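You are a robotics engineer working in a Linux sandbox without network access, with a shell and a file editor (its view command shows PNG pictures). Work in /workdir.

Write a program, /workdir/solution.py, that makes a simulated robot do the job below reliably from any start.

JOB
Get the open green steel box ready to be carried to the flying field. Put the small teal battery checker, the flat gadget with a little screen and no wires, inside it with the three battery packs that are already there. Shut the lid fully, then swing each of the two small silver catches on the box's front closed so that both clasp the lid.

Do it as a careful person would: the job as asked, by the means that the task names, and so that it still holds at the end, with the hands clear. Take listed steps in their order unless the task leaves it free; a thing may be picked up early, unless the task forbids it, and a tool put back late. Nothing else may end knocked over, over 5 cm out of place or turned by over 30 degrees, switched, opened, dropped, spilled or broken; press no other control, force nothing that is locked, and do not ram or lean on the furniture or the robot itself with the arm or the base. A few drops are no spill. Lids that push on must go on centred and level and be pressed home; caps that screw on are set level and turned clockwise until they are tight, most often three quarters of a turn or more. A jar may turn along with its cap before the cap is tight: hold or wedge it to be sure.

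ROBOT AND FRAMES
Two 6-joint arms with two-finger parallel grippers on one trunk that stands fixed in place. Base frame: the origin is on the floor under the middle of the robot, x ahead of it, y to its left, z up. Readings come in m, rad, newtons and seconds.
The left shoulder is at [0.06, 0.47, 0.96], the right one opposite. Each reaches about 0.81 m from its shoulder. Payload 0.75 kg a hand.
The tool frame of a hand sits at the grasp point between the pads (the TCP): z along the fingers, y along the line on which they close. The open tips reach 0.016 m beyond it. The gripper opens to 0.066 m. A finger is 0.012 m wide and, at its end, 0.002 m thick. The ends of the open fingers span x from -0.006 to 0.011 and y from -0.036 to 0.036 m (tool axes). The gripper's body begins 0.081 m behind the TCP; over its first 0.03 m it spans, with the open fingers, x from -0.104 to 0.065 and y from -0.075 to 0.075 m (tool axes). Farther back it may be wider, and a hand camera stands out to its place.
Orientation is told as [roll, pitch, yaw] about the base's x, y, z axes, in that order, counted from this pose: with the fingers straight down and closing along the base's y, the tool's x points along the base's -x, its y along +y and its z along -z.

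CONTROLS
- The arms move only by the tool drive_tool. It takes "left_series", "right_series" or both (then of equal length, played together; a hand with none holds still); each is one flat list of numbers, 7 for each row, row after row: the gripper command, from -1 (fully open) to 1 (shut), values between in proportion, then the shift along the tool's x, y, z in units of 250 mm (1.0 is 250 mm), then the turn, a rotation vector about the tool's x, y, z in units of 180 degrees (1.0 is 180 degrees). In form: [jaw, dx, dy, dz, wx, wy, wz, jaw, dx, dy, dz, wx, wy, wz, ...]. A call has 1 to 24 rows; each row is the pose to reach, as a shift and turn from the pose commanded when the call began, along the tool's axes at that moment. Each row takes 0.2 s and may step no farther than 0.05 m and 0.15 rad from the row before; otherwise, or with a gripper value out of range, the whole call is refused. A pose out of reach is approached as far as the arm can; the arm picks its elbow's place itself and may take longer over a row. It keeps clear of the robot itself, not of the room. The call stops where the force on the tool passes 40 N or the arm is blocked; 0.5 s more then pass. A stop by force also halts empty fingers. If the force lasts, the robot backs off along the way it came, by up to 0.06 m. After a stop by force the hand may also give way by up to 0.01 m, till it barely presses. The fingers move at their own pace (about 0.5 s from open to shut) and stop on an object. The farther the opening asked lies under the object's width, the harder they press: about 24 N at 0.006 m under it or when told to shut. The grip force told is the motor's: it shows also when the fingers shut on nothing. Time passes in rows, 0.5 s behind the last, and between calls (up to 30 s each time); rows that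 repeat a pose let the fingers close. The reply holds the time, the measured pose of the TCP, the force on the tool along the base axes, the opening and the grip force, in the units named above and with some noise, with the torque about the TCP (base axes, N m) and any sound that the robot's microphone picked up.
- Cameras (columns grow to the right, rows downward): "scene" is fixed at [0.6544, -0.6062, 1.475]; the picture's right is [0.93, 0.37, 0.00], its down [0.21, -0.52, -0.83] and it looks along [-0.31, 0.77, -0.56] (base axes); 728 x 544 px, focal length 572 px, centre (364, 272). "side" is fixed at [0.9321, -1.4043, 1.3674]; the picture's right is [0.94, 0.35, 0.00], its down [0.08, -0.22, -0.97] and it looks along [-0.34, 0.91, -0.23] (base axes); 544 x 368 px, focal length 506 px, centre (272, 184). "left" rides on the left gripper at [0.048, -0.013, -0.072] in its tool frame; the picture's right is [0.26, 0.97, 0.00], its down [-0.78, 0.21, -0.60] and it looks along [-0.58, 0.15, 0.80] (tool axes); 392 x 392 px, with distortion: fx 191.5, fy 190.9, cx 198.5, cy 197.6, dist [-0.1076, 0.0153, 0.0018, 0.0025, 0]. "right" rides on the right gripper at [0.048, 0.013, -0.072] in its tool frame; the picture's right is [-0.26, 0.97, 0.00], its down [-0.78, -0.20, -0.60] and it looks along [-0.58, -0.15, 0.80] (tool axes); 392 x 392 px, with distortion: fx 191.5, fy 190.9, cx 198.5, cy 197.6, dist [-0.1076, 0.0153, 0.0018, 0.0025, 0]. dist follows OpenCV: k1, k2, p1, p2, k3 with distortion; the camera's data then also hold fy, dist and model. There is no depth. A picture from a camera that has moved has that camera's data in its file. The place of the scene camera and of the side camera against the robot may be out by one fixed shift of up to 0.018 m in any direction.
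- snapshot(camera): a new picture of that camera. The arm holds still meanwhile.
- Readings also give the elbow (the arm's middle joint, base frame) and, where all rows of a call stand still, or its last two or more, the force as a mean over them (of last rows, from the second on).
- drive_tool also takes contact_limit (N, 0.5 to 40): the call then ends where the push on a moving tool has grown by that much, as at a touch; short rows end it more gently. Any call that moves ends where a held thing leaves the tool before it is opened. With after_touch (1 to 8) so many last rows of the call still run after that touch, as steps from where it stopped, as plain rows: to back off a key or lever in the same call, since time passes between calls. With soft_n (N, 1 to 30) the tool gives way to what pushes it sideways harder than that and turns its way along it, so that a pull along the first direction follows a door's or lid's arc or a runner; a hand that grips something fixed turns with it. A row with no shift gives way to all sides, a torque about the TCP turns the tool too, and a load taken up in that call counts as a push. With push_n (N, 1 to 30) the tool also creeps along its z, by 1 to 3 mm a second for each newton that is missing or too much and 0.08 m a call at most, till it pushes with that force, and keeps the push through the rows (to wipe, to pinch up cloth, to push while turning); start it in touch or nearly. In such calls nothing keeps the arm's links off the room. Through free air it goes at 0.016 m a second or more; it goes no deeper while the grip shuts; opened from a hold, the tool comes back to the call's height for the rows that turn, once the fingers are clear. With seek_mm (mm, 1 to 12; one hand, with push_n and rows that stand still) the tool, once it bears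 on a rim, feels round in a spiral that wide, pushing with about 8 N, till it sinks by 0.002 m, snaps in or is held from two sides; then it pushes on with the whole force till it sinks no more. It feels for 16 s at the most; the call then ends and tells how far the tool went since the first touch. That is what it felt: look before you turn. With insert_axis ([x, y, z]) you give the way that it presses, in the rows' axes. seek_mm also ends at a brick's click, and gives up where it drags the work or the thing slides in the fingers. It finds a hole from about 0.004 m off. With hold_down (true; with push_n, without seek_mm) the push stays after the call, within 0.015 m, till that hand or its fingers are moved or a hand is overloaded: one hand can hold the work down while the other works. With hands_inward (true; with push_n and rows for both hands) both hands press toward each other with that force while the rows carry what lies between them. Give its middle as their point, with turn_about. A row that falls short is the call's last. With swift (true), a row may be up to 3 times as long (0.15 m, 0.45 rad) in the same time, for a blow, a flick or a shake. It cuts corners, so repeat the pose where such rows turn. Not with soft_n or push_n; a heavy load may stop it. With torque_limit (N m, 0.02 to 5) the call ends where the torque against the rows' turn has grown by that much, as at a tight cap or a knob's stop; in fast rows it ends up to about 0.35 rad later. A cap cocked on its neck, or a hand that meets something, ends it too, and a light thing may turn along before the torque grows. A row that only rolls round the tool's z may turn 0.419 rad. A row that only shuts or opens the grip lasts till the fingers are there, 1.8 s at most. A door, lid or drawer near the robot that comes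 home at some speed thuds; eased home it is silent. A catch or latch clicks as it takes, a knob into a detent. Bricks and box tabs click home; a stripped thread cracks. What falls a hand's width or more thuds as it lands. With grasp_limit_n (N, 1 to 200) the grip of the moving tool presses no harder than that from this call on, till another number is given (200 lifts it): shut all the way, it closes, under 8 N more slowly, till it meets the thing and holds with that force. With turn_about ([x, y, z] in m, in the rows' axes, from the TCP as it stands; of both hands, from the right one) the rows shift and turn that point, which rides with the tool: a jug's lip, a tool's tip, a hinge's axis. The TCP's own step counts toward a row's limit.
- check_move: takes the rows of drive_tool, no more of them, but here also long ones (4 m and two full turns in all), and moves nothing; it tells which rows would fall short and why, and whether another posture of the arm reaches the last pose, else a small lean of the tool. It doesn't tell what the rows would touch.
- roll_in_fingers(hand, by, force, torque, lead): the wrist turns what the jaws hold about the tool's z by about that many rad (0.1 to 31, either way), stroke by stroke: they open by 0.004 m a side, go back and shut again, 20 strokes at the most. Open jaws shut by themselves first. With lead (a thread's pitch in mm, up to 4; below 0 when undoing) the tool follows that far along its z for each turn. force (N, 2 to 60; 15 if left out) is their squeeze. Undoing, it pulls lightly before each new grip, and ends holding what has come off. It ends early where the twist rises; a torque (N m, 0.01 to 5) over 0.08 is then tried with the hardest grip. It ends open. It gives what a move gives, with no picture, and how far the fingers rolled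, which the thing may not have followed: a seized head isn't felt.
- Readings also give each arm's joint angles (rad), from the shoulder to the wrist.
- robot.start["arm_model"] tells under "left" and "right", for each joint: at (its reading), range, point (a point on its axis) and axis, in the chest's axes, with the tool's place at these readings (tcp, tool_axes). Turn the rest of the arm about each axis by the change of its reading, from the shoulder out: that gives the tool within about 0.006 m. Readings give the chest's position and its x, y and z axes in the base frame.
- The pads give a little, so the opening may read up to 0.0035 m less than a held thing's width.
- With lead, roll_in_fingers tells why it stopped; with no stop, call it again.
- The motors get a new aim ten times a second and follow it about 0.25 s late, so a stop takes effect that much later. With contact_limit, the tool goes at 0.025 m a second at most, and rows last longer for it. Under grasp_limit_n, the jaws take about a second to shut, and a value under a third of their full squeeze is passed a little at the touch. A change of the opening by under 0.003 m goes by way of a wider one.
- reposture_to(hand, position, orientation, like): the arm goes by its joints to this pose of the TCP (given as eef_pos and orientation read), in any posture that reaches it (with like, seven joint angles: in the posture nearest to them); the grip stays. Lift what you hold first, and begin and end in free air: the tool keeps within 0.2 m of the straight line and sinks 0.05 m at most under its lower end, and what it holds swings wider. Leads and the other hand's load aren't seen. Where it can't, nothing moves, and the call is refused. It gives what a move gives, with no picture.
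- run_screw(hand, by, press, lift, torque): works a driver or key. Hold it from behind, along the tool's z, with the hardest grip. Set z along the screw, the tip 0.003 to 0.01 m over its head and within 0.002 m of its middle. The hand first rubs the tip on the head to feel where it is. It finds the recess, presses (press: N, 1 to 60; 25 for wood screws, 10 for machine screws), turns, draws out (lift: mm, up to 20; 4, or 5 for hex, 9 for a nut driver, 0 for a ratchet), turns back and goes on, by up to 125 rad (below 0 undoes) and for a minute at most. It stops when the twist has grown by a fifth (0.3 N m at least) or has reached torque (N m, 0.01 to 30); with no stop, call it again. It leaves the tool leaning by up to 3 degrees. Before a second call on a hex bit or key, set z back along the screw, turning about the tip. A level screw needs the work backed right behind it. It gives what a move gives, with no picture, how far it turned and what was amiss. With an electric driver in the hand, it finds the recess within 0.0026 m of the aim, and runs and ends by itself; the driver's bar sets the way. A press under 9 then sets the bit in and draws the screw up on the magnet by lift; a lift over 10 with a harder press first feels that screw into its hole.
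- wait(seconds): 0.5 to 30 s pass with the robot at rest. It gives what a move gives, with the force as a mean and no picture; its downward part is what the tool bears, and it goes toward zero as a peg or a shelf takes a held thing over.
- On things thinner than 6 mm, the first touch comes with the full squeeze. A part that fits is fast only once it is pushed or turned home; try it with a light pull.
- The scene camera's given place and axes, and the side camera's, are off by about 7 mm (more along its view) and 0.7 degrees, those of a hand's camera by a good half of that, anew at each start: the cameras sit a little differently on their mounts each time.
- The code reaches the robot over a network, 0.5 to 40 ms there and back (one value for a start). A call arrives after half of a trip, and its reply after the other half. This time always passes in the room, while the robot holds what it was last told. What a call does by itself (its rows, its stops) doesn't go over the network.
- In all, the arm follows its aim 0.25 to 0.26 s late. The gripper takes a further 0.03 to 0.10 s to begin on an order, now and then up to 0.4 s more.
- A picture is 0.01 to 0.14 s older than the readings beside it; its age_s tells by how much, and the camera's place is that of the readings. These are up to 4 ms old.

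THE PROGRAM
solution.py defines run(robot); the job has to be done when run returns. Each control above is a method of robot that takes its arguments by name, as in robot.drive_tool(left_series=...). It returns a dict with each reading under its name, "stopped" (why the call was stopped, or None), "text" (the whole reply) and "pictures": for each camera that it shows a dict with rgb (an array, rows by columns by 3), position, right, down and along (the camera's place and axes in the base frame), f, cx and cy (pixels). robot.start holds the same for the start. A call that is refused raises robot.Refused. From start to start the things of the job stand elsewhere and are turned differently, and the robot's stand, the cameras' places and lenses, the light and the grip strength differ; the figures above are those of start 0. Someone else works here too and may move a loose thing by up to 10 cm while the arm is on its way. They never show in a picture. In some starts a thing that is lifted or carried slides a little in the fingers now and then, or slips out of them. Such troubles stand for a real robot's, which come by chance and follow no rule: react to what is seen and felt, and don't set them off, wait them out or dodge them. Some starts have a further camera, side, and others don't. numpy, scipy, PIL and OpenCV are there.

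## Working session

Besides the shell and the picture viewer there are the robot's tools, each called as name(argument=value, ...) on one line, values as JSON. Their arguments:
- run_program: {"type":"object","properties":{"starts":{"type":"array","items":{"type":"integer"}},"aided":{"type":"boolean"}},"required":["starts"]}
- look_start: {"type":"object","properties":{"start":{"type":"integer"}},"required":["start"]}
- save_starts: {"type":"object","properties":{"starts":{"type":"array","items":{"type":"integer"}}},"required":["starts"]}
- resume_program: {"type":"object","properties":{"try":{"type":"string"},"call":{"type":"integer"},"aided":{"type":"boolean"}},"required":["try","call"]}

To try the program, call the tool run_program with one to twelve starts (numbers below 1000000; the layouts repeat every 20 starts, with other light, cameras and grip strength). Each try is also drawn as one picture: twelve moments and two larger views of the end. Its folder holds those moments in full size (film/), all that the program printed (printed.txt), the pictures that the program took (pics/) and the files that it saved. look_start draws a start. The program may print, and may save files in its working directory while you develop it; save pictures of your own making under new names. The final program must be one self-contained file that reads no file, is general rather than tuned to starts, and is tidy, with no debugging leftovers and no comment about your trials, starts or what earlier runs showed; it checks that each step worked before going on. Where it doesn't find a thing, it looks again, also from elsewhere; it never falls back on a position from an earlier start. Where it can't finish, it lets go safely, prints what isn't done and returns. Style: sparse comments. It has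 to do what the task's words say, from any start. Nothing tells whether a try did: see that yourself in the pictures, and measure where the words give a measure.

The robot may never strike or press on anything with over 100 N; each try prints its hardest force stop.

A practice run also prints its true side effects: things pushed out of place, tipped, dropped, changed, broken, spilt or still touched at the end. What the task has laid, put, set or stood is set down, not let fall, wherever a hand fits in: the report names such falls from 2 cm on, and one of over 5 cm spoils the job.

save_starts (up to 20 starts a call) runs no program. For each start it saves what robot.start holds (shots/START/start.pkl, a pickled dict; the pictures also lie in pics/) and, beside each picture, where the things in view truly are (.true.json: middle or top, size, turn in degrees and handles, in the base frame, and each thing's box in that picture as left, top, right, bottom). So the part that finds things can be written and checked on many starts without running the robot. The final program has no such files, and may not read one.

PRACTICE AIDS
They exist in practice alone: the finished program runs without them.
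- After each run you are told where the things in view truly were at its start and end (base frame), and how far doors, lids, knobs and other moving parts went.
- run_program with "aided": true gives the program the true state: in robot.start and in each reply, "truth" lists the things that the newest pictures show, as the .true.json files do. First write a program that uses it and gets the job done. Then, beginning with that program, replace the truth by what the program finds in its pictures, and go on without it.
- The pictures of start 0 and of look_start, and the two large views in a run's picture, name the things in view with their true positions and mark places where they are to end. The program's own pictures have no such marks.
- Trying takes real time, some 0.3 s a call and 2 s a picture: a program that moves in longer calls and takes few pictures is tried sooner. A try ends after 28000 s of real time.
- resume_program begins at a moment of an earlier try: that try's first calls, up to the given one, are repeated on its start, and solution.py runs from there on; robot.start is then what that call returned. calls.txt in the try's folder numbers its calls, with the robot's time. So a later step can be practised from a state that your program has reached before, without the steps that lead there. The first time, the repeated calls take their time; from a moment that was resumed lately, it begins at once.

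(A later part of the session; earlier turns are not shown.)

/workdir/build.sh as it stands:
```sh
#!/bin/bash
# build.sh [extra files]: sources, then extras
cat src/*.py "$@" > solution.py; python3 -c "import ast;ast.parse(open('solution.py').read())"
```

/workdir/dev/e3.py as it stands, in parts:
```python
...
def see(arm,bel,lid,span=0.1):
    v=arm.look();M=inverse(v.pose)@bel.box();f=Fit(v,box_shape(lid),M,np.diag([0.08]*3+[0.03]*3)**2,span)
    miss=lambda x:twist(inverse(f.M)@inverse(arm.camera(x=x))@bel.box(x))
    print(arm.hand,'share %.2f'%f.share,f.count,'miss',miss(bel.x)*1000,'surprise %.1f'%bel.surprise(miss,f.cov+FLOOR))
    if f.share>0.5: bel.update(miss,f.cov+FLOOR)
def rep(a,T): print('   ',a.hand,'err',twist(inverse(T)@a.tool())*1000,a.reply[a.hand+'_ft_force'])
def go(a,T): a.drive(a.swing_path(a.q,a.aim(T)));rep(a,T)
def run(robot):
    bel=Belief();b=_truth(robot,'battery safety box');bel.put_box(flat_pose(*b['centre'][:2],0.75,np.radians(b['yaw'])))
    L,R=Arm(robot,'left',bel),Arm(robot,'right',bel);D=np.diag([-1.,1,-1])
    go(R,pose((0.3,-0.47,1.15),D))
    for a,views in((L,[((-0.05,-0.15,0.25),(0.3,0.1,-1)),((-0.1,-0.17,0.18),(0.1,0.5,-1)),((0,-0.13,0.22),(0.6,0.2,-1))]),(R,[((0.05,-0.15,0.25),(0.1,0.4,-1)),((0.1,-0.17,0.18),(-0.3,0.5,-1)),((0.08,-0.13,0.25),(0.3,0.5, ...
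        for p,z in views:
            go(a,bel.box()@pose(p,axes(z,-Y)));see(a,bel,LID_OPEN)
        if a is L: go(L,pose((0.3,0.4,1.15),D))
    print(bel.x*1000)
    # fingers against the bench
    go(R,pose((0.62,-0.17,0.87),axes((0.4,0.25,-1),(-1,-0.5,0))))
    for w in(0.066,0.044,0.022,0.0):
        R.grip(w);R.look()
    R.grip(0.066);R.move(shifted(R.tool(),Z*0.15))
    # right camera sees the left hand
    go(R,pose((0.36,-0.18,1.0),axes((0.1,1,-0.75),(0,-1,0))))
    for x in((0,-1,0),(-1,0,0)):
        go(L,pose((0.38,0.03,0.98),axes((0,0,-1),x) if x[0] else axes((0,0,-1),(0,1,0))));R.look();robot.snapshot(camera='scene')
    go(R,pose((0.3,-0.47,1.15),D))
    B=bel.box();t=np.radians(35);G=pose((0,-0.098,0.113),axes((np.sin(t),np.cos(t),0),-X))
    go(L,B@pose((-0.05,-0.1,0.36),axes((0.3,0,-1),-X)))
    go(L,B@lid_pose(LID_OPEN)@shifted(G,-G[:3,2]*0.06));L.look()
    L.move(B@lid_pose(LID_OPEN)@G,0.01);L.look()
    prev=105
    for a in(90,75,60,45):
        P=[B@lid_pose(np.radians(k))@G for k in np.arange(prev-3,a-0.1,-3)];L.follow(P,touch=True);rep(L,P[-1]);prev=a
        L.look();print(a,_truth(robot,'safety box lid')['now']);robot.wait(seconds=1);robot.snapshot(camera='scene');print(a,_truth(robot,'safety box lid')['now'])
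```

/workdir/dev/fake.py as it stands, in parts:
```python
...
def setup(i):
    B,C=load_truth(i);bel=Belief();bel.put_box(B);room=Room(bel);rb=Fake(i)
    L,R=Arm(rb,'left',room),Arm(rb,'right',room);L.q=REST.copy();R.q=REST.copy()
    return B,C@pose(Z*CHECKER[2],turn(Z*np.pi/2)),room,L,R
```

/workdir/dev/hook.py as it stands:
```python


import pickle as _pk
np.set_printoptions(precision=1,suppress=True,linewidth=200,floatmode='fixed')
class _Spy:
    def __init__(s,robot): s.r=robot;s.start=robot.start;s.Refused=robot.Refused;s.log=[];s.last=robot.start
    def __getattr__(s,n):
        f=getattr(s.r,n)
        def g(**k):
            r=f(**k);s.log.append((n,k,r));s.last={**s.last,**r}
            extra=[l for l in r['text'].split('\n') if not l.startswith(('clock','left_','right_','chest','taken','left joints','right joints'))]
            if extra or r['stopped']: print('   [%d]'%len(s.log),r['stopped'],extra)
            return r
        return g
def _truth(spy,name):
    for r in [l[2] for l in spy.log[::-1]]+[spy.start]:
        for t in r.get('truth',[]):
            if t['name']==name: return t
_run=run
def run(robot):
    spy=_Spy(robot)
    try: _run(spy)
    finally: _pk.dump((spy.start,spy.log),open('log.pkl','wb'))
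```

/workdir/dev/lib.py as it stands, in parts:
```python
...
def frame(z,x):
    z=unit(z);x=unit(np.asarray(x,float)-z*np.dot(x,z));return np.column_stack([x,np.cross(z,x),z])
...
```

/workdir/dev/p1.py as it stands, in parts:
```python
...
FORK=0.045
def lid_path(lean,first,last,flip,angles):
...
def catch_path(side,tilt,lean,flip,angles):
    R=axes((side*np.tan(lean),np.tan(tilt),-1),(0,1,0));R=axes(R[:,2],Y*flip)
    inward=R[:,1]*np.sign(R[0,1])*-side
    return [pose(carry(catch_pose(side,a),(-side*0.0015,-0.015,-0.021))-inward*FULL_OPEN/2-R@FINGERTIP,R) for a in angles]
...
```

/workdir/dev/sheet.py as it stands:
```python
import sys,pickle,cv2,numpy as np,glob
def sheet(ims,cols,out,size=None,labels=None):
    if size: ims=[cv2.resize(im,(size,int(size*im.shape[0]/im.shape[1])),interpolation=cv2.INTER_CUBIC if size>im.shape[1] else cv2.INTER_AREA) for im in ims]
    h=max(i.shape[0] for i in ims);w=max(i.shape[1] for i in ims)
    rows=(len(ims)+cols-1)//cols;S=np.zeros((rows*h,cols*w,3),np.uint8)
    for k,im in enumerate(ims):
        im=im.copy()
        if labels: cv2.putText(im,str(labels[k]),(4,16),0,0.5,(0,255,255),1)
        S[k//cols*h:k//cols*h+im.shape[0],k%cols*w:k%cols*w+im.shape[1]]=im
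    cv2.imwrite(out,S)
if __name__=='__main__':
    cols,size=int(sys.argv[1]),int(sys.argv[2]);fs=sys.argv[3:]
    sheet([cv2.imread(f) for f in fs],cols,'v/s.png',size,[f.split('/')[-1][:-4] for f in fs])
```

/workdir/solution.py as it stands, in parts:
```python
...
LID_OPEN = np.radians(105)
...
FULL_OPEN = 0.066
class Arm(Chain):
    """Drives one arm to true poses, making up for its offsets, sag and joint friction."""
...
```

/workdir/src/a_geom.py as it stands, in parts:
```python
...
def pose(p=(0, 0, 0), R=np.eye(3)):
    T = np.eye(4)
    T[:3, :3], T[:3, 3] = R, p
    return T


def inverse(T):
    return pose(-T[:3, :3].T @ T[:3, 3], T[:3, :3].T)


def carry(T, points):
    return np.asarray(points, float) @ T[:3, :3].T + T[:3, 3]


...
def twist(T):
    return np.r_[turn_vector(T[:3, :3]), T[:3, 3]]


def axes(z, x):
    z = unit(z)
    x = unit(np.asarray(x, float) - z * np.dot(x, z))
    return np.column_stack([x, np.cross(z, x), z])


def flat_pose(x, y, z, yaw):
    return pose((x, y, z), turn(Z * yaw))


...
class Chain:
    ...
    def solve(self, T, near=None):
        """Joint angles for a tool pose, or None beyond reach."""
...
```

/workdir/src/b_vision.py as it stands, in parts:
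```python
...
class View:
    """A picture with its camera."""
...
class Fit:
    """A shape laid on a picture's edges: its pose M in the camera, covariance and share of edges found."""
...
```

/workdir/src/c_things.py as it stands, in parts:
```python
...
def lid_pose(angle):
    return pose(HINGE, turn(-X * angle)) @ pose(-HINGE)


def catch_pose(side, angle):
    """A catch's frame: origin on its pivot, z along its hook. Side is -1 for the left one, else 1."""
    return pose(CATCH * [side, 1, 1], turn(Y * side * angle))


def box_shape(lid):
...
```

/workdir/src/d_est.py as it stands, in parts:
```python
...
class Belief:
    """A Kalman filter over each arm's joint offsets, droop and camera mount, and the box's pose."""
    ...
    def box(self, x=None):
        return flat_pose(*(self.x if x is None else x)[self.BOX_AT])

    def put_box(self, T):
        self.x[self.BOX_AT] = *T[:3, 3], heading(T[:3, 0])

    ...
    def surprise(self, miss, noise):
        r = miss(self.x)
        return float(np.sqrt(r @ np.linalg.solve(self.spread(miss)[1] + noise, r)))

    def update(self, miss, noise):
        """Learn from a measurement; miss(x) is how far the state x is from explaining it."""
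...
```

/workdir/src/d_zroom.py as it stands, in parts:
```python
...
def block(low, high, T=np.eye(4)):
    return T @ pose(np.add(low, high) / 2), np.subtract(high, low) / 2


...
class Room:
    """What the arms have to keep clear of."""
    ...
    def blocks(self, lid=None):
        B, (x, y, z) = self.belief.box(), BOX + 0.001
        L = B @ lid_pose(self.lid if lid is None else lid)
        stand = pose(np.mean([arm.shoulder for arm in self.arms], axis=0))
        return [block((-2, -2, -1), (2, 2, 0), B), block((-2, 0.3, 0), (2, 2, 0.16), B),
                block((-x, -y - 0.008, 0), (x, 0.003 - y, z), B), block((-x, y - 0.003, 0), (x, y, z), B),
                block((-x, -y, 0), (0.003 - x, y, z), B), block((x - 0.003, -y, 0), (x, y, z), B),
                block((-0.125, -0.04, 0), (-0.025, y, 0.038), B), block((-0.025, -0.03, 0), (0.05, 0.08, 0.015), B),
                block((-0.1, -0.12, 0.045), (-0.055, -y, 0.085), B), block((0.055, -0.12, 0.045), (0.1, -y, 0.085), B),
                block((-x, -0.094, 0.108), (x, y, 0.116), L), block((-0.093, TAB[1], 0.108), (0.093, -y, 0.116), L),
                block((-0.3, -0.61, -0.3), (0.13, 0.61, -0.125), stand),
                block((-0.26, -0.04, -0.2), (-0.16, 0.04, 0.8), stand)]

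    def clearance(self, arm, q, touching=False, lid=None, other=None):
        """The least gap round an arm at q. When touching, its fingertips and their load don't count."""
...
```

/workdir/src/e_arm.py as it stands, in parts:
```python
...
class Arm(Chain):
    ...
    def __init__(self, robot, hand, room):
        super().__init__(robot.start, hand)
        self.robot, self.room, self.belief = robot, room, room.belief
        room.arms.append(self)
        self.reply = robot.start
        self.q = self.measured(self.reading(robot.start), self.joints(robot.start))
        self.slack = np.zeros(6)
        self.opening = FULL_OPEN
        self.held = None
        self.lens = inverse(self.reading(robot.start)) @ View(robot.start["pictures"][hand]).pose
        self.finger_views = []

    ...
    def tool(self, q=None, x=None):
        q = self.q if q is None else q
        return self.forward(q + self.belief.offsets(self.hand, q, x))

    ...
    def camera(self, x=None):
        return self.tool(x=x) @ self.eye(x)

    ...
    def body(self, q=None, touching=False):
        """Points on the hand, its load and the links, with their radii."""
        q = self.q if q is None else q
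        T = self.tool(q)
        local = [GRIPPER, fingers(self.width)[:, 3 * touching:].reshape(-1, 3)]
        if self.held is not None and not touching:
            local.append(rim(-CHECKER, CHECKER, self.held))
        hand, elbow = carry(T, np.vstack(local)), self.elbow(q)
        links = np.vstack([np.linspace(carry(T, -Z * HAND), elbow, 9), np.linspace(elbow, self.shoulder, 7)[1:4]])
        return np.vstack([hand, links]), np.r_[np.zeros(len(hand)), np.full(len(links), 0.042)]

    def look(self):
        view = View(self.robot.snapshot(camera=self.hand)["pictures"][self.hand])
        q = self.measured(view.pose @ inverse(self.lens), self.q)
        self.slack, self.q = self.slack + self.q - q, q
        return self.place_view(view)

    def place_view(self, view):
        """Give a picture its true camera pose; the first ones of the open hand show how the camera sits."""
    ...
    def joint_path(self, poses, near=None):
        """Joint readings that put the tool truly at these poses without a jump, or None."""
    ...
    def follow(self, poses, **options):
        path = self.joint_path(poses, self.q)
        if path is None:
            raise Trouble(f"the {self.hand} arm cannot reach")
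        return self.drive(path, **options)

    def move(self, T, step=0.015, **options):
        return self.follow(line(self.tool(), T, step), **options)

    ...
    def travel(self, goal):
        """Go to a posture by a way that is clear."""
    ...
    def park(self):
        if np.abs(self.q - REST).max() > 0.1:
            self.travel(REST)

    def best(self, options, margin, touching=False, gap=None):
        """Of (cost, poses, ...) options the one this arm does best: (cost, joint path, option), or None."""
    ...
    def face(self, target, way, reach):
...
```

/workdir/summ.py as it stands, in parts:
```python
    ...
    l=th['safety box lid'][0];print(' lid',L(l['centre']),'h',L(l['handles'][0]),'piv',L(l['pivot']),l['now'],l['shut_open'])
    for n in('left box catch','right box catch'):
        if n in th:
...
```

```bash
cd /workdir; python3 - <<'E'
from dev.p1 import *
B,C,room,L,R=setup(0)
A=np.radians([99,80,60,40,20,8,0])
opts=[(abs(l)*.5+abs(f+.1)+abs(e-.7)*2,[B@T for T in lid_path(l,f,e,s,A)],np.degrees([l,f,e]).round().astype(int).tolist(),s) for l in np.radians(np.arange(-45,46,15)) for f in np.radians([-30,-15,0,15]) for e in np.radians([25,35,45,55]) for s in(1,-1)]
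print(len(opts),sum(L.joint_path(o[1]) is not None for o in opts))
print(L.best(opts,0.006,gap=lambda path,o:min(room.clearance(L,q,True,a) for q,a in zip(path,A)))[0])
L.reply={**L.reply,'left_gripper_width':FORK}
print(L.best(opts,0.006,gap=lambda path,o:min(room.clearance(L,q,True,a) for q,a in zip(path,A)))[0])
E
python3 dev/../dev/p1.py 2>&1 | head -3; python3 -m dev.p1 | head -8
```

```text
224 34
1.1587509101115068
[[-1.00  0.00  0.00  0.33]
 [ 0.00  1.00  0.00  0.47]
 [-0.00  0.00 -1.00  1.15]
[[-1.00  0.00  0.00  0.33]
 [ 0.00  1.00  0.00  0.47]
 [-0.00  0.00 -1.00  1.15]
 [ 0.00  0.00  0.00  1.00]]
0 l None r None | l None r None | l None r None 0.9s
1 l None r None | l None r None | l None r None 0.6s
2 l None r None | l None r None | l None r None 0.9s
3 l None r None | l None r None | l None r None 1.0sTraceback (most recent call last):
  File "<stdin>", line 8, in <module>
TypeError: 'NoneType' object is not subscriptable
```

```bash
cd /workdir; python3 - <<'E'
s=open('src/d_zroom.py').read()
s=s.replace("block((-x, -0.094, 0.108), (x, y, 0.116), L), block((-0.093, TAB[1], 0.108), (0.093, -y, 0.116), L),",
"block((-x, -0.094, 0.108), (x, y, 0.116), L), block((-0.036, TAB[1], 0.11), (0.036, -y, 0.116), L),\n                block((-0.093, -0.104, 0.11), (0.093, -y, 0.116), L),")
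open('src/d_zroom.py','w').write(s)
s=open('src/e_arm.py').read()
s=s.replace("3 * touching","6 * touching")
open('src/e_arm.py','w').write(s)
E
python3 -m dev.p1
```

```text
[[-1.00  0.00  0.00  0.33]
 [ 0.00  1.00  0.00  0.47]
 [-0.00  0.00 -1.00  1.15]
 [ 0.00  0.00  0.00  1.00]]
0 l ('0.93', ([30, 0, 35], -1)) r None | l ('0.36', ([30, 5], 1)) r ('0.43', ([30, 5], 1)) | l ('1.18', ([30, 35], 1)) r ('0.46', ([30, 5], 1)) 0.3s
1 l None r ('0.66', ([15, -15, 35], 1)) | l None r ('0.93', ([25, 5], -1)) | l None r None 0.4s
2 l ('0.49', ([15, 0, 35], -1)) r None | l ('0.35', ([30, 5], 1)) r ('0.64', ([30, 5], -1)) | l ('1.30', ([30, 35], 1)) r ('0.59', ([30, -5], -1)) 0.3s
3 l ('0.40', ([0, -15, 45], -1)) r None | l ('0.46', ([30, 15], 1)) r ('0.64', ([30, 5], -1)) | l ('1.03', ([30, 25], 1)) r ('0.58', ([30, -5], -1)) 0.4s
4 l ('0.51', ([15, 0, 45], -1)) r None | l ('0.46', ([30, 15], 1)) r ('0.63', ([30, 5], -1)) | l ('1.39', ([30, 35], 1)) r ('0.58', ([30, -5], -1)) 0.3s
5 l ('0.35', ([0, 0, 45], -1)) r None | l ('0.45', ([30, 15], 1)) r ('0.63', ([30, 5], -1)) | l ('1.06', ([30, 25], 1)) r ('0.58', ([30, -5], -1)) 0.4s
6 l ('1.46', ([30, -30, 45], -1)) r None | l ('0.48', ([30, -5], 1)) r ('0.52', ([30, -5], 1)) | l None r ('0.58', ([30, -5], -1)) 0.4s
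7 l ('0.93', ([30, 0, 35], -1)) r None | l ('0.37', ([30, 5], 1)) r ('0.53', ([35, 5], 1)) | l ('1.66', ([30, 45], 1)) r ('0.58', ([30, -5], -1)) 0.3s
8 l None r None | l ('0.40', ([30, 5], 1)) r ('1.15', ([30, 25], 1)) | l ('0.41', ([30, 5], 1)) r ('0.39', ([30, 5], 1)) 0.3s
9 l ('0.49', ([15, 0, 35], -1)) r None | l ('0.46', ([30, 15], 1)) r ('0.65', ([30, 15], 1)) | l ('0.72', ([30, 15], 1)) r ('0.53', ([30, 15], 1)) 0.4s
10 l None r None | l ('0.40', ([30, 5], 1)) r ('0.81', ([30, 25], 1)) | l ('0.64', ([30, 15], 1)) r ('0.40', ([30, 5], 1)) 0.3s
11 l None r ('0.67', ([-15, -15, 35], 1)) | l ('0.56', ([30, 5], 1)) r ('0.55', ([30, 5], 1)) | l None r ('0.66', ([30, 5], 1)) 0.4s
12 l None r None | l ('0.40', ([30, 5], 1)) r ('1.24', ([30, 35], 1)) | l ('0.40', ([30, 5], 1)) r ('0.39', ([30, 5], 1)) 0.3s
13 l ('0.49', ([15, 0, 35], -1)) r None | l ('0.46', ([30, 15], 1)) r ('1.22', ([40, 15], -1)) | l ('0.48', ([30, 15], 1)) r ('0.53', ([35, 5], 1)) 0.3s
14 l ('0.96', ([30, -15, 35], -1)) r None | l ('0.37', ([30, 5], 1)) r ('0.43', ([30, 5], 1)) | l ('1.56', ([30, 35], 1)) r ('0.52', ([30, 15], 1)) 0.4s
15 l ('1.36', ([30, -30, 35], -1)) r None | l ('0.40', ([30, 5], 1)) r ('0.95', ([30, 25], 1)) | l ('0.50', ([30, 15], 1)) r ('0.40', ([30, 5], 1)) 0.3s
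16 l ('0.92', ([30, 0, 35], -1)) r None | l ('0.37', ([30, 5], 1)) r ('0.43', ([30, 5], 1)) | l ('1.80', ([30, 45], 1)) r ('0.66', ([30, -5], -1)) 0.3s
17 l ('0.51', ([15, 0, 45], -1)) r None | l ('0.46', ([30, 15], 1)) r ('0.63', ([30, 5], -1)) | l ('1.36', ([30, 35], 1)) r ('0.54', ([30, 15], 1)) 0.3s
18 l None r None | l ('0.40', ([30, 5], 1)) r ('0.85', ([30, 25], 1)) | l ('0.54', ([30, 15], 1)) r ('0.40', ([30, 5], 1)) 0.3s
19 l ('0.49', ([15, 0, 35], -1)) r None | l ('0.46', ([30, 15], 1)) r ('0.53', ([30, 15], 1)) | l ('0.80', ([30, 25], 1)) r ('0.42', ([30, 5], 1)) 0.4s
```

```bash
cd /workdir; python3 - <<'E'
from dev.p1 import *
B,C,room,L,R=setup(1);room.lid=0
for tl in(20,25,30):
  for l in(5,15,25,35,45):
    for s in(1,-1):
        P=[B@T for T in catch_path(1,np.radians(tl),np.radians(l),s,np.radians([80,40,-10]))]
        path=R.joint_path(P)
        print(tl,l,s,R.solve(P[0]),R.solve(P[-1]),path and [round(room.clearance(R,q,True),3) for q in path])
E
```

```text
20 5 1 [ 0.62 -0.42  2.87 -0.53  0.48 -2.21] [ 0.44 -0.35  2.92 -0.64  0.32 -2.25] None
20 5 -1 [ 0.60 -0.41  2.85 -0.52  0.48  0.90] [ 0.43 -0.34  2.90 -0.61  0.32  0.85] None
20 15 1 [ 0.83 -0.33  2.80 -0.68  0.69 -1.94] [ 0.70 -0.28  2.87 -0.83  0.55 -1.90] [np.float64(-0.013), np.float64(-0.018), np.float64(-0.028)]
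20 15 -1 [ 0.81 -0.32  2.78 -0.68  0.69  1.18] [ 0.68 -0.27  2.85 -0.82  0.55  1.22] [np.float64(0.002), np.float64(-0.003), np.float64(0.001)]
20 25 1 [ 0.97 -0.20  2.72 -0.71  0.87 -1.83] [ 0.88 -0.16  2.79 -0.83  0.76 -1.77] [np.float64(-0.0), np.float64(-0.004), np.float64(-0.016)]
20 25 -1 [ 0.95 -0.19  2.70 -0.71  0.87  1.29] [ 0.86 -0.15  2.77 -0.83  0.76  1.35] [np.float64(-0.001), np.float64(-0.003), np.float64(-0.002)]
20 35 1 [ 1.06 -0.06  2.62 -0.70  1.04 -1.79] [ 0.99 -0.02  2.70 -0.80  0.93 -1.73] [np.float64(-0.003), np.float64(-0.002), np.float64(-0.003)]
20 35 -1 [ 1.04 -0.05  2.61 -0.71  1.04  1.34] [ 0.97 -0.02  2.68 -0.80  0.93  1.40] [np.float64(-0.002), np.float64(-0.002), np.float64(-0.003)]
20 45 1 [ 1.12  0.09  2.52 -0.68  1.19 -1.77] [ 1.06  0.13  2.60 -0.75  1.09 -1.72] [np.float64(-0.001), np.float64(-0.005), np.float64(-0.006)]
20 45 -1 [ 1.10  0.09  2.51 -0.69  1.19  1.35] [ 1.04  0.13  2.58 -0.76  1.09  1.41] [np.float64(-0.003), np.float64(-0.002), np.float64(-0.003)]
25 5 1 [ 0.69 -0.45  2.92 -0.75  0.45 -1.94] [ 0.49 -0.37  2.98 -1.02  0.27 -1.83] None
25 5 -1 [ 0.67 -0.44  2.90 -0.73  0.44  1.16] [ 0.48 -0.36  2.96 -0.97  0.27  1.25] None
25 15 1 [ 0.90 -0.35  2.85 -0.82  0.67 -1.75] [ 0.76 -0.29  2.92 -1.02  0.54 -1.65] None
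25 15 -1 [ 0.88 -0.34  2.83 -0.82  0.67  1.36] [ 0.74 -0.29  2.90 -1.01  0.53  1.45] None
25 25 1 [ 1.04 -0.21  2.76 -0.80  0.86 -1.70] [ 0.94 -0.17  2.84 -0.95  0.74 -1.61] [np.float64(-0.003), np.float64(-0.009), np.float64(-0.022)]
25 25 -1 [ 1.01 -0.21  2.75 -0.81  0.86  1.42] [ 0.92 -0.17  2.82 -0.95  0.74  1.51] [np.float64(-0.001), np.float64(-0.003), np.float64(0.0)]
25 35 1 [ 1.12 -0.07  2.67 -0.76  1.02 -1.69] [ 1.05 -0.03  2.74 -0.87  0.92 -1.61] [np.float64(0.002), np.float64(-0.004), np.float64(-0.009)]
25 35 -1 [ 1.10 -0.07  2.65 -0.77  1.02  1.43] [ 1.02 -0.03  2.73 -0.88  0.92  1.51] [np.float64(-0.002), np.float64(-0.001), np.float64(-0.001)]
25 45 1 [ 1.16  0.08  2.56 -0.72  1.17 -1.71] [ 1.11  0.12  2.64 -0.80  1.07 -1.64] [np.float64(-0.001), np.float64(-0.007), np.float64(-0.008)]
25 45 -1 [ 1.14  0.08  2.55 -0.73  1.18  1.41] [ 1.09  0.12  2.62 -0.81  1.08  1.48] [np.float64(-0.003), np.float64(-0.002), np.float64(-0.002)]
30 5 1 [ 0.78 -0.46  2.98 -1.02  0.44 -1.60] None None
30 5 -1 [ 0.75 -0.46  2.96 -1.00  0.43  1.48] None None
30 15 1 [ 0.99 -0.35  2.90 -0.97  0.68 -1.54] [ 0.84 -0.28  2.98 -1.24  0.55 -1.37] None
30 15 -1 [ 0.96 -0.35  2.88 -0.97  0.67  1.57] [ 0.82 -0.29  2.96 -1.22  0.54  1.72] None
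30 25 1 [ 1.11 -0.22  2.81 -0.90  0.86 -1.55] [ 1.01 -0.16  2.89 -1.07  0.74 -1.43] [np.float64(-0.008), np.float64(-0.014), np.float64(-0.028)]
30 25 -1 [ 1.08 -0.22  2.79 -0.91  0.86  1.57] [ 0.99 -0.17  2.87 -1.07  0.75  1.68] [np.float64(0.001), np.float64(0.001), np.float64(0.0)]
30 35 1 [ 1.18 -0.08  2.71 -0.83  1.01 -1.59] [ 1.11 -0.03  2.79 -0.95  0.91 -1.49] [np.float64(0.001), np.float64(-0.007), np.float64(-0.014)]
30 35 -1 [ 1.15 -0.07  2.69 -0.84  1.01  1.53] [ 1.08 -0.03  2.77 -0.96  0.91  1.63] [np.float64(-0.001), np.float64(-0.001), np.float64(-0.005)]
30 45 1 [ 1.21  0.07  2.60 -0.77  1.16 -1.64] [ 1.15  0.12  2.67 -0.86  1.06 -1.56] [np.float64(-0.001), np.float64(-0.01), np.float64(-0.011)]
30 45 -1 [ 1.19  0.07  2.58 -0.78  1.16  1.48] [ 1.13  0.12  2.66 -0.87  1.06  1.56] [np.float64(-0.003), np.float64(-0.005), np.float64(-0.006)]
```

```bash
cd /workdir; cat > src/f_plans.py <<'E'
# ------------------------------------------------------------------- plans
# Tool poses in the box frame.

def fork_opening(slopes):
    slope = np.abs(slopes).max()
    return min((0.024 + 0.016 * np.tan(slope)) / np.cos(slope), FULL_OPEN)


def fork_pose(angle, slopes, lean, flip):
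    """The hand astride the lid's tab; from steeper than upright down, the lower finger bears it."""
    slope = np.interp(angle, (0.1, LID_OPEN), slopes[::-1])
    depth = np.interp(angle, (0.1, 0.25), (0.0115, 0.017))
    opening = fork_opening(slopes)
    play = (opening * np.cos(slope) - depth * abs(np.tan(slope))) / 2
    rise = np.interp(angle, (1.2, LID_OPEN), (play, 0)) - depth * np.tan(slope) / 2
    tips = TAB + (0.008 * np.sin(lean), depth + opening / 2 * abs(np.sin(slope)), rise)
    R = axes((np.tan(lean), np.cos(slope), -np.sin(slope)), X * flip)
    return lid_pose(angle) @ pose(tips - R @ FINGERTIP, R)


def backed(T, by):
    return T @ pose(-Z * by)


def catch_push(side, angle, tilt, lean, flip):
    """The open hand with one fingertip on the thumb fin of a catch that stands at this angle."""
    R = axes((side * np.tan(lean), np.tan(tilt), -1), Y * flip)
    finger = -side * np.sign(R[0, 1]) * Y * FULL_OPEN / 2
    return pose(carry(catch_pose(side, angle), (-side * 0.0015, -0.015, -0.021)) - R @ (FINGERTIP + finger), R)


E
cat > dev/p1.py <<'E'
from dev.fake import *
np.set_printoptions(precision=2)
if __name__=='__main__':
  for i in range(20):
    B,C,room,L,R=setup(i);t=time.time()
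    A=np.radians([105,80,60,40,20,8,0]);print(i,end=' ')
    opts=[(abs(l)*.5+abs(f+.1)+abs(e-.7)*2,[B@fork_pose(a,(f,e),l,s) for a in A],np.degrees([l,f,e]).round().astype(int).tolist(),s) for l in np.radians(np.arange(-50,51,10)) for f in np.radians([-50,-40,-30,-15,0,15]) for e in np.radians([25,35,45,52]) for s in(1,-1)]
    for arm in(L,R):
        b=arm.best(opts,0.006,gap=lambda path,o:min(room.clearance(arm,q,True,a) for q,a in zip(path,A)))
        print(arm.hand[0],b and ('%.2f'%b[0],b[2][2:]),end=' ')
    print('%.1fs'%(time.time()-t))
E
python3 -m dev.p1
cat > dev/e4.py <<'E'
FLOOR=np.diag([0.003]*3+[0.0007]*3)**2
def see(arm,v,span=0.1):
    bel=arm.belief;M=inverse(v.pose)@bel.box();f=Fit(v,box_shape(arm.room.lid),M,np.diag([0.08]*3+[0.03]*3)**2,span)
    miss=lambda x:twist(inverse(f.M)@inverse(arm.camera(x))@bel.box(x))
    print(arm.hand,'share %.2f'%f.share,f.count,'miss',miss(bel.x)*1000,'surprise %.1f'%bel.surprise(miss,f.cov+FLOOR))
    if f.share>0.5: bel.update(miss,f.cov+FLOOR)
def rep(a,T): print('   ',a.hand,'err',twist(inverse(T)@a.tool())*1000,a.reply[a.hand+'_ft_force'])
def run(robot):
    bel=Belief();room=Room(bel);b=_truth(robot,'battery safety box');bel.put_box(flat_pose(*b['centre'][:2],0.75,np.radians(b['yaw'])))
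    L,R=Arm(robot,'left',room),Arm(robot,'right',room)
    for a in(L,R): a.place_view(View(robot.start['pictures'][a.hand]))
    R.park()
    for way in((0.3,0.5,-1),(0,1,-1),(0.7,0.7,-1)):
        B=bel.box();see(L,L.face(carry(B,(0,-0.06,0.08)),B[:3,:3]@way,0.26))
    print(bel.x*1000);B=bel.box()
    A=np.radians([105,80,60,40,20,8,0])
    opts=[(abs(l)*.5+abs(f+.1)+abs(e-.7)*2,[B@fork_pose(a,(f,e),l,s) for a in A],(f,e),l,s) for l in np.radians(np.arange(-50,51,10)) for f in np.radians([-50,-40,-30,-15,0,15]) for e in np.radians([25,35,45,52]) for s in(1,-1)]
    b=L.best(opts,0.006,gap=lambda path,o:min(room.clearance(L,q,True,a) for q,a in zip(path,A)));way=b[2][2:];print(way)
    F=lambda a:B@fork_pose(np.radians(a),*way)
    L.opening=fork_opening(way[0]);L.travel(L.joint_path([backed(F(105),0.05)],b[1][0])[0]);L.look();L.move(F(105));L.look()
    prev=105
    for a in(60,20,8,3,0,-2):
        L.follow([F(k) for k in np.linspace(prev,a,int((prev-a)/(4 if a>10 else 1))+1)[1:]],touch=True);rep(L,F(a));prev=a
        L.look();print(a,_truth(robot,'safety box lid')['now'])
    robot.snapshot(camera='scene')
    L.opening=FULL_OPEN;L.move(backed(F(-2),0.05));room.lid=0;L.look();print(_truth(robot,'safety box lid')['now'])
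    for way in((0.3,0.5,-1),(0,1,-1)):
        B=bel.box();see(L,L.face(carry(B,(0,-0.08,0.08)),B[:3,:3]@way,0.24))
    robot.snapshot(camera='scene')
    for side,name in((-1,'left box catch'),(1,'right box catch')):
        B=bel.box();A=np.radians([85,40,-10])
        opts=[(abs(tl-.5)*2+abs(l-.2),[B@catch_push(side,a,tl,l,s) for a in A],tl,l,s) for tl in np.radians([20,25,30,35,40]) for l in np.radians([-5,5,15,25,35,45]) for s in(1,-1)]
        b=L.best(opts,0.002,True);way=b[2][2:];print(way)
        F=lambda a:bel.box()@catch_push(side,np.radians(a),*way)
        L.travel(L.joint_path([backed(F(85),0.07)],b[1][0])[0]);see(L,L.look(),0.03)
        L.move(backed(F(85),0.02));see(L,L.look(),0);L.move(F(85),0.006);rep(L,F(85));L.look()
        prev=85
        for a in(60,40,20,0,-10,-20):
            L.follow([F(k) for k in np.linspace(prev,a,4)[1:]],touch=True);rep(L,F(a));prev=a
            L.look();print(a,_truth(robot,name)['now'])
        L.move(F(25),0.006);L.move(backed(F(25),0.07));L.look();print(_truth(robot,name)['now'])
    B=bel.box();see(L,L.face(carry(B,(0,-0.09,0.08)),B[:3,:3]@(0,1,-0.6),0.2));robot.snapshot(camera='scene')
E
./build.sh dev/e4.py dev/hook.py
```

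```text
0 l ('0.64', ([30, 0, 35], -1)) r None 0.3s
1 l None r ('0.62', ([10, -15, 45], 1)) 0.3s
2 l ('0.49', ([10, -15, 45], -1)) r None 0.3s
3 l ('0.40', ([0, -15, 45], -1)) r None 0.3s
4 l ('0.44', ([10, 0, 45], -1)) r None 0.3s
5 l ('0.39', ([0, -15, 45], -1)) r None 0.3s
6 l ('0.83', ([40, 0, 35], -1)) r None 0.3s
7 l ('0.70', ([30, -15, 35], -1)) r None 0.2s
8 l ('1.54', ([20, -50, 35], -1)) r ('2.07', ([-30, -50, 45], 1)) 0.3s
9 l ('0.44', ([10, 0, 45], -1)) r None 0.3s
10 l ('2.44', ([30, -50, 35], -1)) r ('2.38', ([-30, -50, 35], 1)) 0.2s
11 l None r ('0.62', ([-20, -15, 45], 1)) 0.3s
12 l ('1.53', ([20, -50, 35], -1)) r None 0.3s
13 l ('0.46', ([10, 0, 45], -1)) r None 0.3s
14 l ('0.70', ([30, -15, 35], -1)) r None 0.3s
15 l ('0.99', ([30, -30, 35], -1)) r None 0.3s
16 l ('0.64', ([30, 0, 35], -1)) r None 0.3s
17 l ('0.44', ([10, 0, 45], -1)) r None 0.3s
18 l ('1.40', ([30, -40, 35], -1)) r None 0.3s
19 l ('0.50', ([10, -15, 45], -1)) r None 0.3s
```

run_program(starts=[0], aided=true)

```text
start 0: the program ran to its end; ended at 116 s after 82 calls; force stops 0; side effects: none; picture: runs/006_start0/film.png
truly, at the start (base frame, m): battery checker middle [0.631, -0.071, 0.761], turned 0.0 degrees; battery safety box middle [0.461, 0.102, 0.805], turned -52.0 degrees; safety box lid middle [0.553, 0.175, 0.952], turned to 105.0 degrees (shut 0.0, open 105.0); left box catch middle [0.325, 0.113, 0.823], turned to 60.0 degrees (shut 0.0, open 60.0); right box catch middle [0.441, -0.033, 0.823], turned to 60.0 degrees (shut 0.0, open 60.0); battery pack middle [0.402, 0.148, 0.77], turned -50.0 degrees; battery pack middle [0.431, 0.179, 0.765], turned -52.0 degrees; battery pack middle [0.459, 0.209, 0.765], turned -53.0 degrees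; red battery wire middle [0.447, 0.086, 0.761]; red battery wire middle [0.469, 0.122, 0.761]; black battery wire middle [0.455, 0.092, 0.761]; black battery wire middle [0.477, 0.129, 0.761]; red battery wire middle [0.493, 0.156, 0.761]; black battery wire middle [0.501, 0.162, 0.761]
truly, at the end (base frame, m): battery checker middle [0.631, -0.071, 0.761], turned 0.0 degrees; battery safety box middle [0.462, 0.101, 0.805], turned -51.0 degrees; safety box lid middle [0.46, 0.099, 0.862], turned to -0.0 degrees (shut 0.0, open 105.0); left box catch middle [0.326, 0.112, 0.827], turned to 0.0 degrees (shut 0.0, open 60.0); right box catch middle [0.445, -0.035, 0.827], turned to -0.0 degrees (shut 0.0, open 60.0); battery pack middle [0.403, 0.147, 0.77], turned -50.0 degrees; battery pack middle [0.431, 0.177, 0.765], turned -51.0 degrees; battery pack middle [0.46, 0.208, 0.765], turned -52.0 degrees; steel parts dish middle [0.587, 0.226, 0.759], turned -45.0 degrees; throttle stick middle [0.649, 0.158, 0.802], turned to -25.0 degrees (shut -25.0, open 25.0); throttle stick gimbal middle [0.655, 0.165, 0.786], turned to -0.0 degrees (shut -22.0, open 22.0); radio controller middle [0.697, 0.146, 0.769], turned -39.0 degrees; pitch stick middle [0.723, 0.109, 0.804], turned to 0.0 degrees (shut -25.0, open 25.0); pitch stick gimbal middle [0.723, 0.109, 0.786], turned to -0.0 degrees (shut -22.0, open 22.0)
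truly, parts that move: safety box lid turns from 0 (shut) to 105 (open) degrees: 105 at the start, -0 to 105 on the way, -0 at the end; left box catch turns from 0 (shut) to 60 (open) degrees: 60 at the start, -0 to 60 on the way, 0 at the end; right box catch turns from 0 (shut) to 60 (open) degrees: 60 at the start, -0 to 60 on the way, -0 at the end; throttle stick turns from -25 (shut) to 25 (open) degrees: -25 at the start, -25 to -25 on the way, -25 at the end; throttle stick gimbal turns from -22 (shut) to 22 (open) degrees: -0 at the start, -0 to -0 on the way, -0 at the end; pitch stick turns from -25 (shut) to 25 (open) degrees: 0 at the start, 0 to 0 on the way, 0 at the end; pitch stick gimbal turns from -22 (shut) to 22 (open) degrees: -0 at the start, -0 to -0 on the way, -0 at the end; arm switch turns from -18 (shut) to 18 (open) degrees: -18 at the start, -18 to -18 on the way, -18 at the end
8  -3.3  -3.1] surprise 1.7
left share 0.77 279 miss [ -0.0 -15.8  -3.9   3.1   2.0  -3.0] surprise 3.4
[ -15.2   -5.3   -8.5   54.9   -6.3   -4.3   -2.1   -0.6   -2.8    6.5   -0.3   -1.9   -1.7    5.5    0.0    0.0    0.0    0.0    0.0    0.0    0.0    0.0   -0.0    0.0   -0.0    0.7    0.2   -1.1
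  467.6  107.9  754.5 -891.3]
((np.float64(0.0), np.float64(0.6108652381980153)), np.float64(0.5235987755982988), -1)
    left err [ 3.9 -3.0 -3.7 -2.3 -4.5 -0.1] [13.2, -12.4, 1.4]
60 59.4
    left err [ 5.9  1.5 -4.8 -2.7 -4.0 -0.9] [0.6, 0.8, 3.1]
20 18.5
    left err [ 7.7 -1.5 -6.9 -4.0 -3.1 -2.7] [-1.3, 5.9, 2.2]
8 6.6
    left err [  7.4   4.4 -13.2  -4.7  -2.5  -3.1] [-5.1, 15.9, 1.9]
3 1.8
    left err [  1.7   1.5 -12.6  -5.9   0.9  -3.0] [-2.5, 13.3, 4.3]
0 -0.0
    left err [  4.0  -1.0 -15.5  -6.2   0.5  -2.9] [-2.9, 10.9, 3.4]
-2 -0.0
-0.0
left share 0.88 266 miss [ 9.4  9.4  4.6 -0.6  0.8  0.2] surprise 2.5
left share 0.95 324 miss [-4.7  3.8  2.4  0.0  0.1 -1.0] surprise 1.6
(np.float64(0.5235987755982988), np.float64(0.08726646259971647), 1)
left share 0.86 222 miss [ 7.5  1.8  4.4 -0.7  1.1  0.4] surprise 1.5
left share 0.95 241 miss [-1.6  3.6  2.0  0.1 -0.6 -1.0] surprise 1.4
    left err [-1.5  1.1 -0.6  1.4 -0.1  1.5] [0.4, -2.2, 5.1]
    left err [ 1.3  4.1 -3.1 -0.6  0.9 -1.7] [1.2, -2.8, 6.3]
60 60.0
    left err [ 2.7 -0.1  1.0 -0.1  1.7 -1.6] [3.8, -6.0, 3.2]
40 43.3
    left err [-1.5  2.2 -2.6 -0.1  1.0 -1.3] [7.8, -15.9, -6.5]
20 23.3
    left err [ 1.9  2.3  2.5  0.1  2.1 -1.4] [7.8, -16.6, -6.7]
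0 7.3
    left err [-5.2 -3.4 -6.3 -0.2  2.4 -1.4] [9.2, -17.1, -6.1]
-10 -0.0
    left err [-12.8  -3.8  -8.9   1.6   4.4  -3.3] [10.5, -18.9, -6.4]
-20 -0.0
-0.0
(np.float64(0.5235987755982988), np.float64(0.6108652381980153), 1)
left share 0.86 129 miss [  5.3 -11.4   2.5   5.4   2.0  -4.0] surprise 4.0
left share 0.70 113 miss [ 6.2 23.9 17.5 -3.2 -1.5  3.3] surprise 6.4
    left err [ 2.0 -2.8 -5.5 -0.1  0.9 -0.3] [-8.8, 19.3, 2.8]
    left err [ 1.3 10.8  0.7  1.4 -0.1  0.2] [-9.5, 18.2, 5.5]
60 57.4
    left err [-2.6  5.0  3.6  0.6  0.1  0.0] [-9.1, 17.6, 4.0]
40 36.3
    left err [ 3.6  8.6  8.3  0.2  0.0 -0.6] [-12.1, 20.7, 4.0]
20 17.9
    left err [ 1.3  4.4  2.4  0.2 -2.7 -1.8] [-10.9, 19.9, 3.1]
0 5.8
    left err [ 9.5  9.5 11.8  0.4 -4.2  0.2] [-15.1, 26.7, 3.8]
-10 -0.0
    left err [15.0  5.5  6.3 -1.1 -4.6  1.0] [-15.6, 26.8, 3.9]
-20 -0.0
-0.0
left share 0.87 238 miss [-13.0  -2.8 -12.4  -2.1  -0.6  -2.5] surprise 4.9
```

```bash
cd /workdir; head -8 runs/006_start0/printed.txt; P=runs/006_start0/pics; ls $P/*_left.png | wc -l; python3 dev/sheet.py 6 330 $(ls $P/*_left.png | tail -n +5)
```

```text
left share 0.85 264 miss [ 46.0 -43.3 -49.5  21.6  -5.0  18.8] surprise 1.7
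left share 0.88 373 miss [-17.0  -0.7  -0.9   1.8  -3.3  -3.1] surprise 1.7
left share 0.77 279 miss [ -0.0 -15.8  -3.9   3.1   2.0  -3.0] surprise 3.4
[ -15.2   -5.3   -8.5   54.9   -6.3   -4.3   -2.1   -0.6   -2.8    6.5   -0.3   -1.9   -1.7    5.5    0.0    0.0    0.0    0.0    0.0    0.0    0.0    0.0   -0.0    0.0   -0.0    0.7    0.2   -1.1
  467.6  107.9  754.5 -891.3]
((np.float64(0.0), np.float64(0.6108652381980153)), np.float64(0.5235987755982988), -1)
    left err [ 3.9 -3.0 -3.7 -2.3 -4.5 -0.1] [13.2, -12.4, 1.4]
60 59.4
36
```

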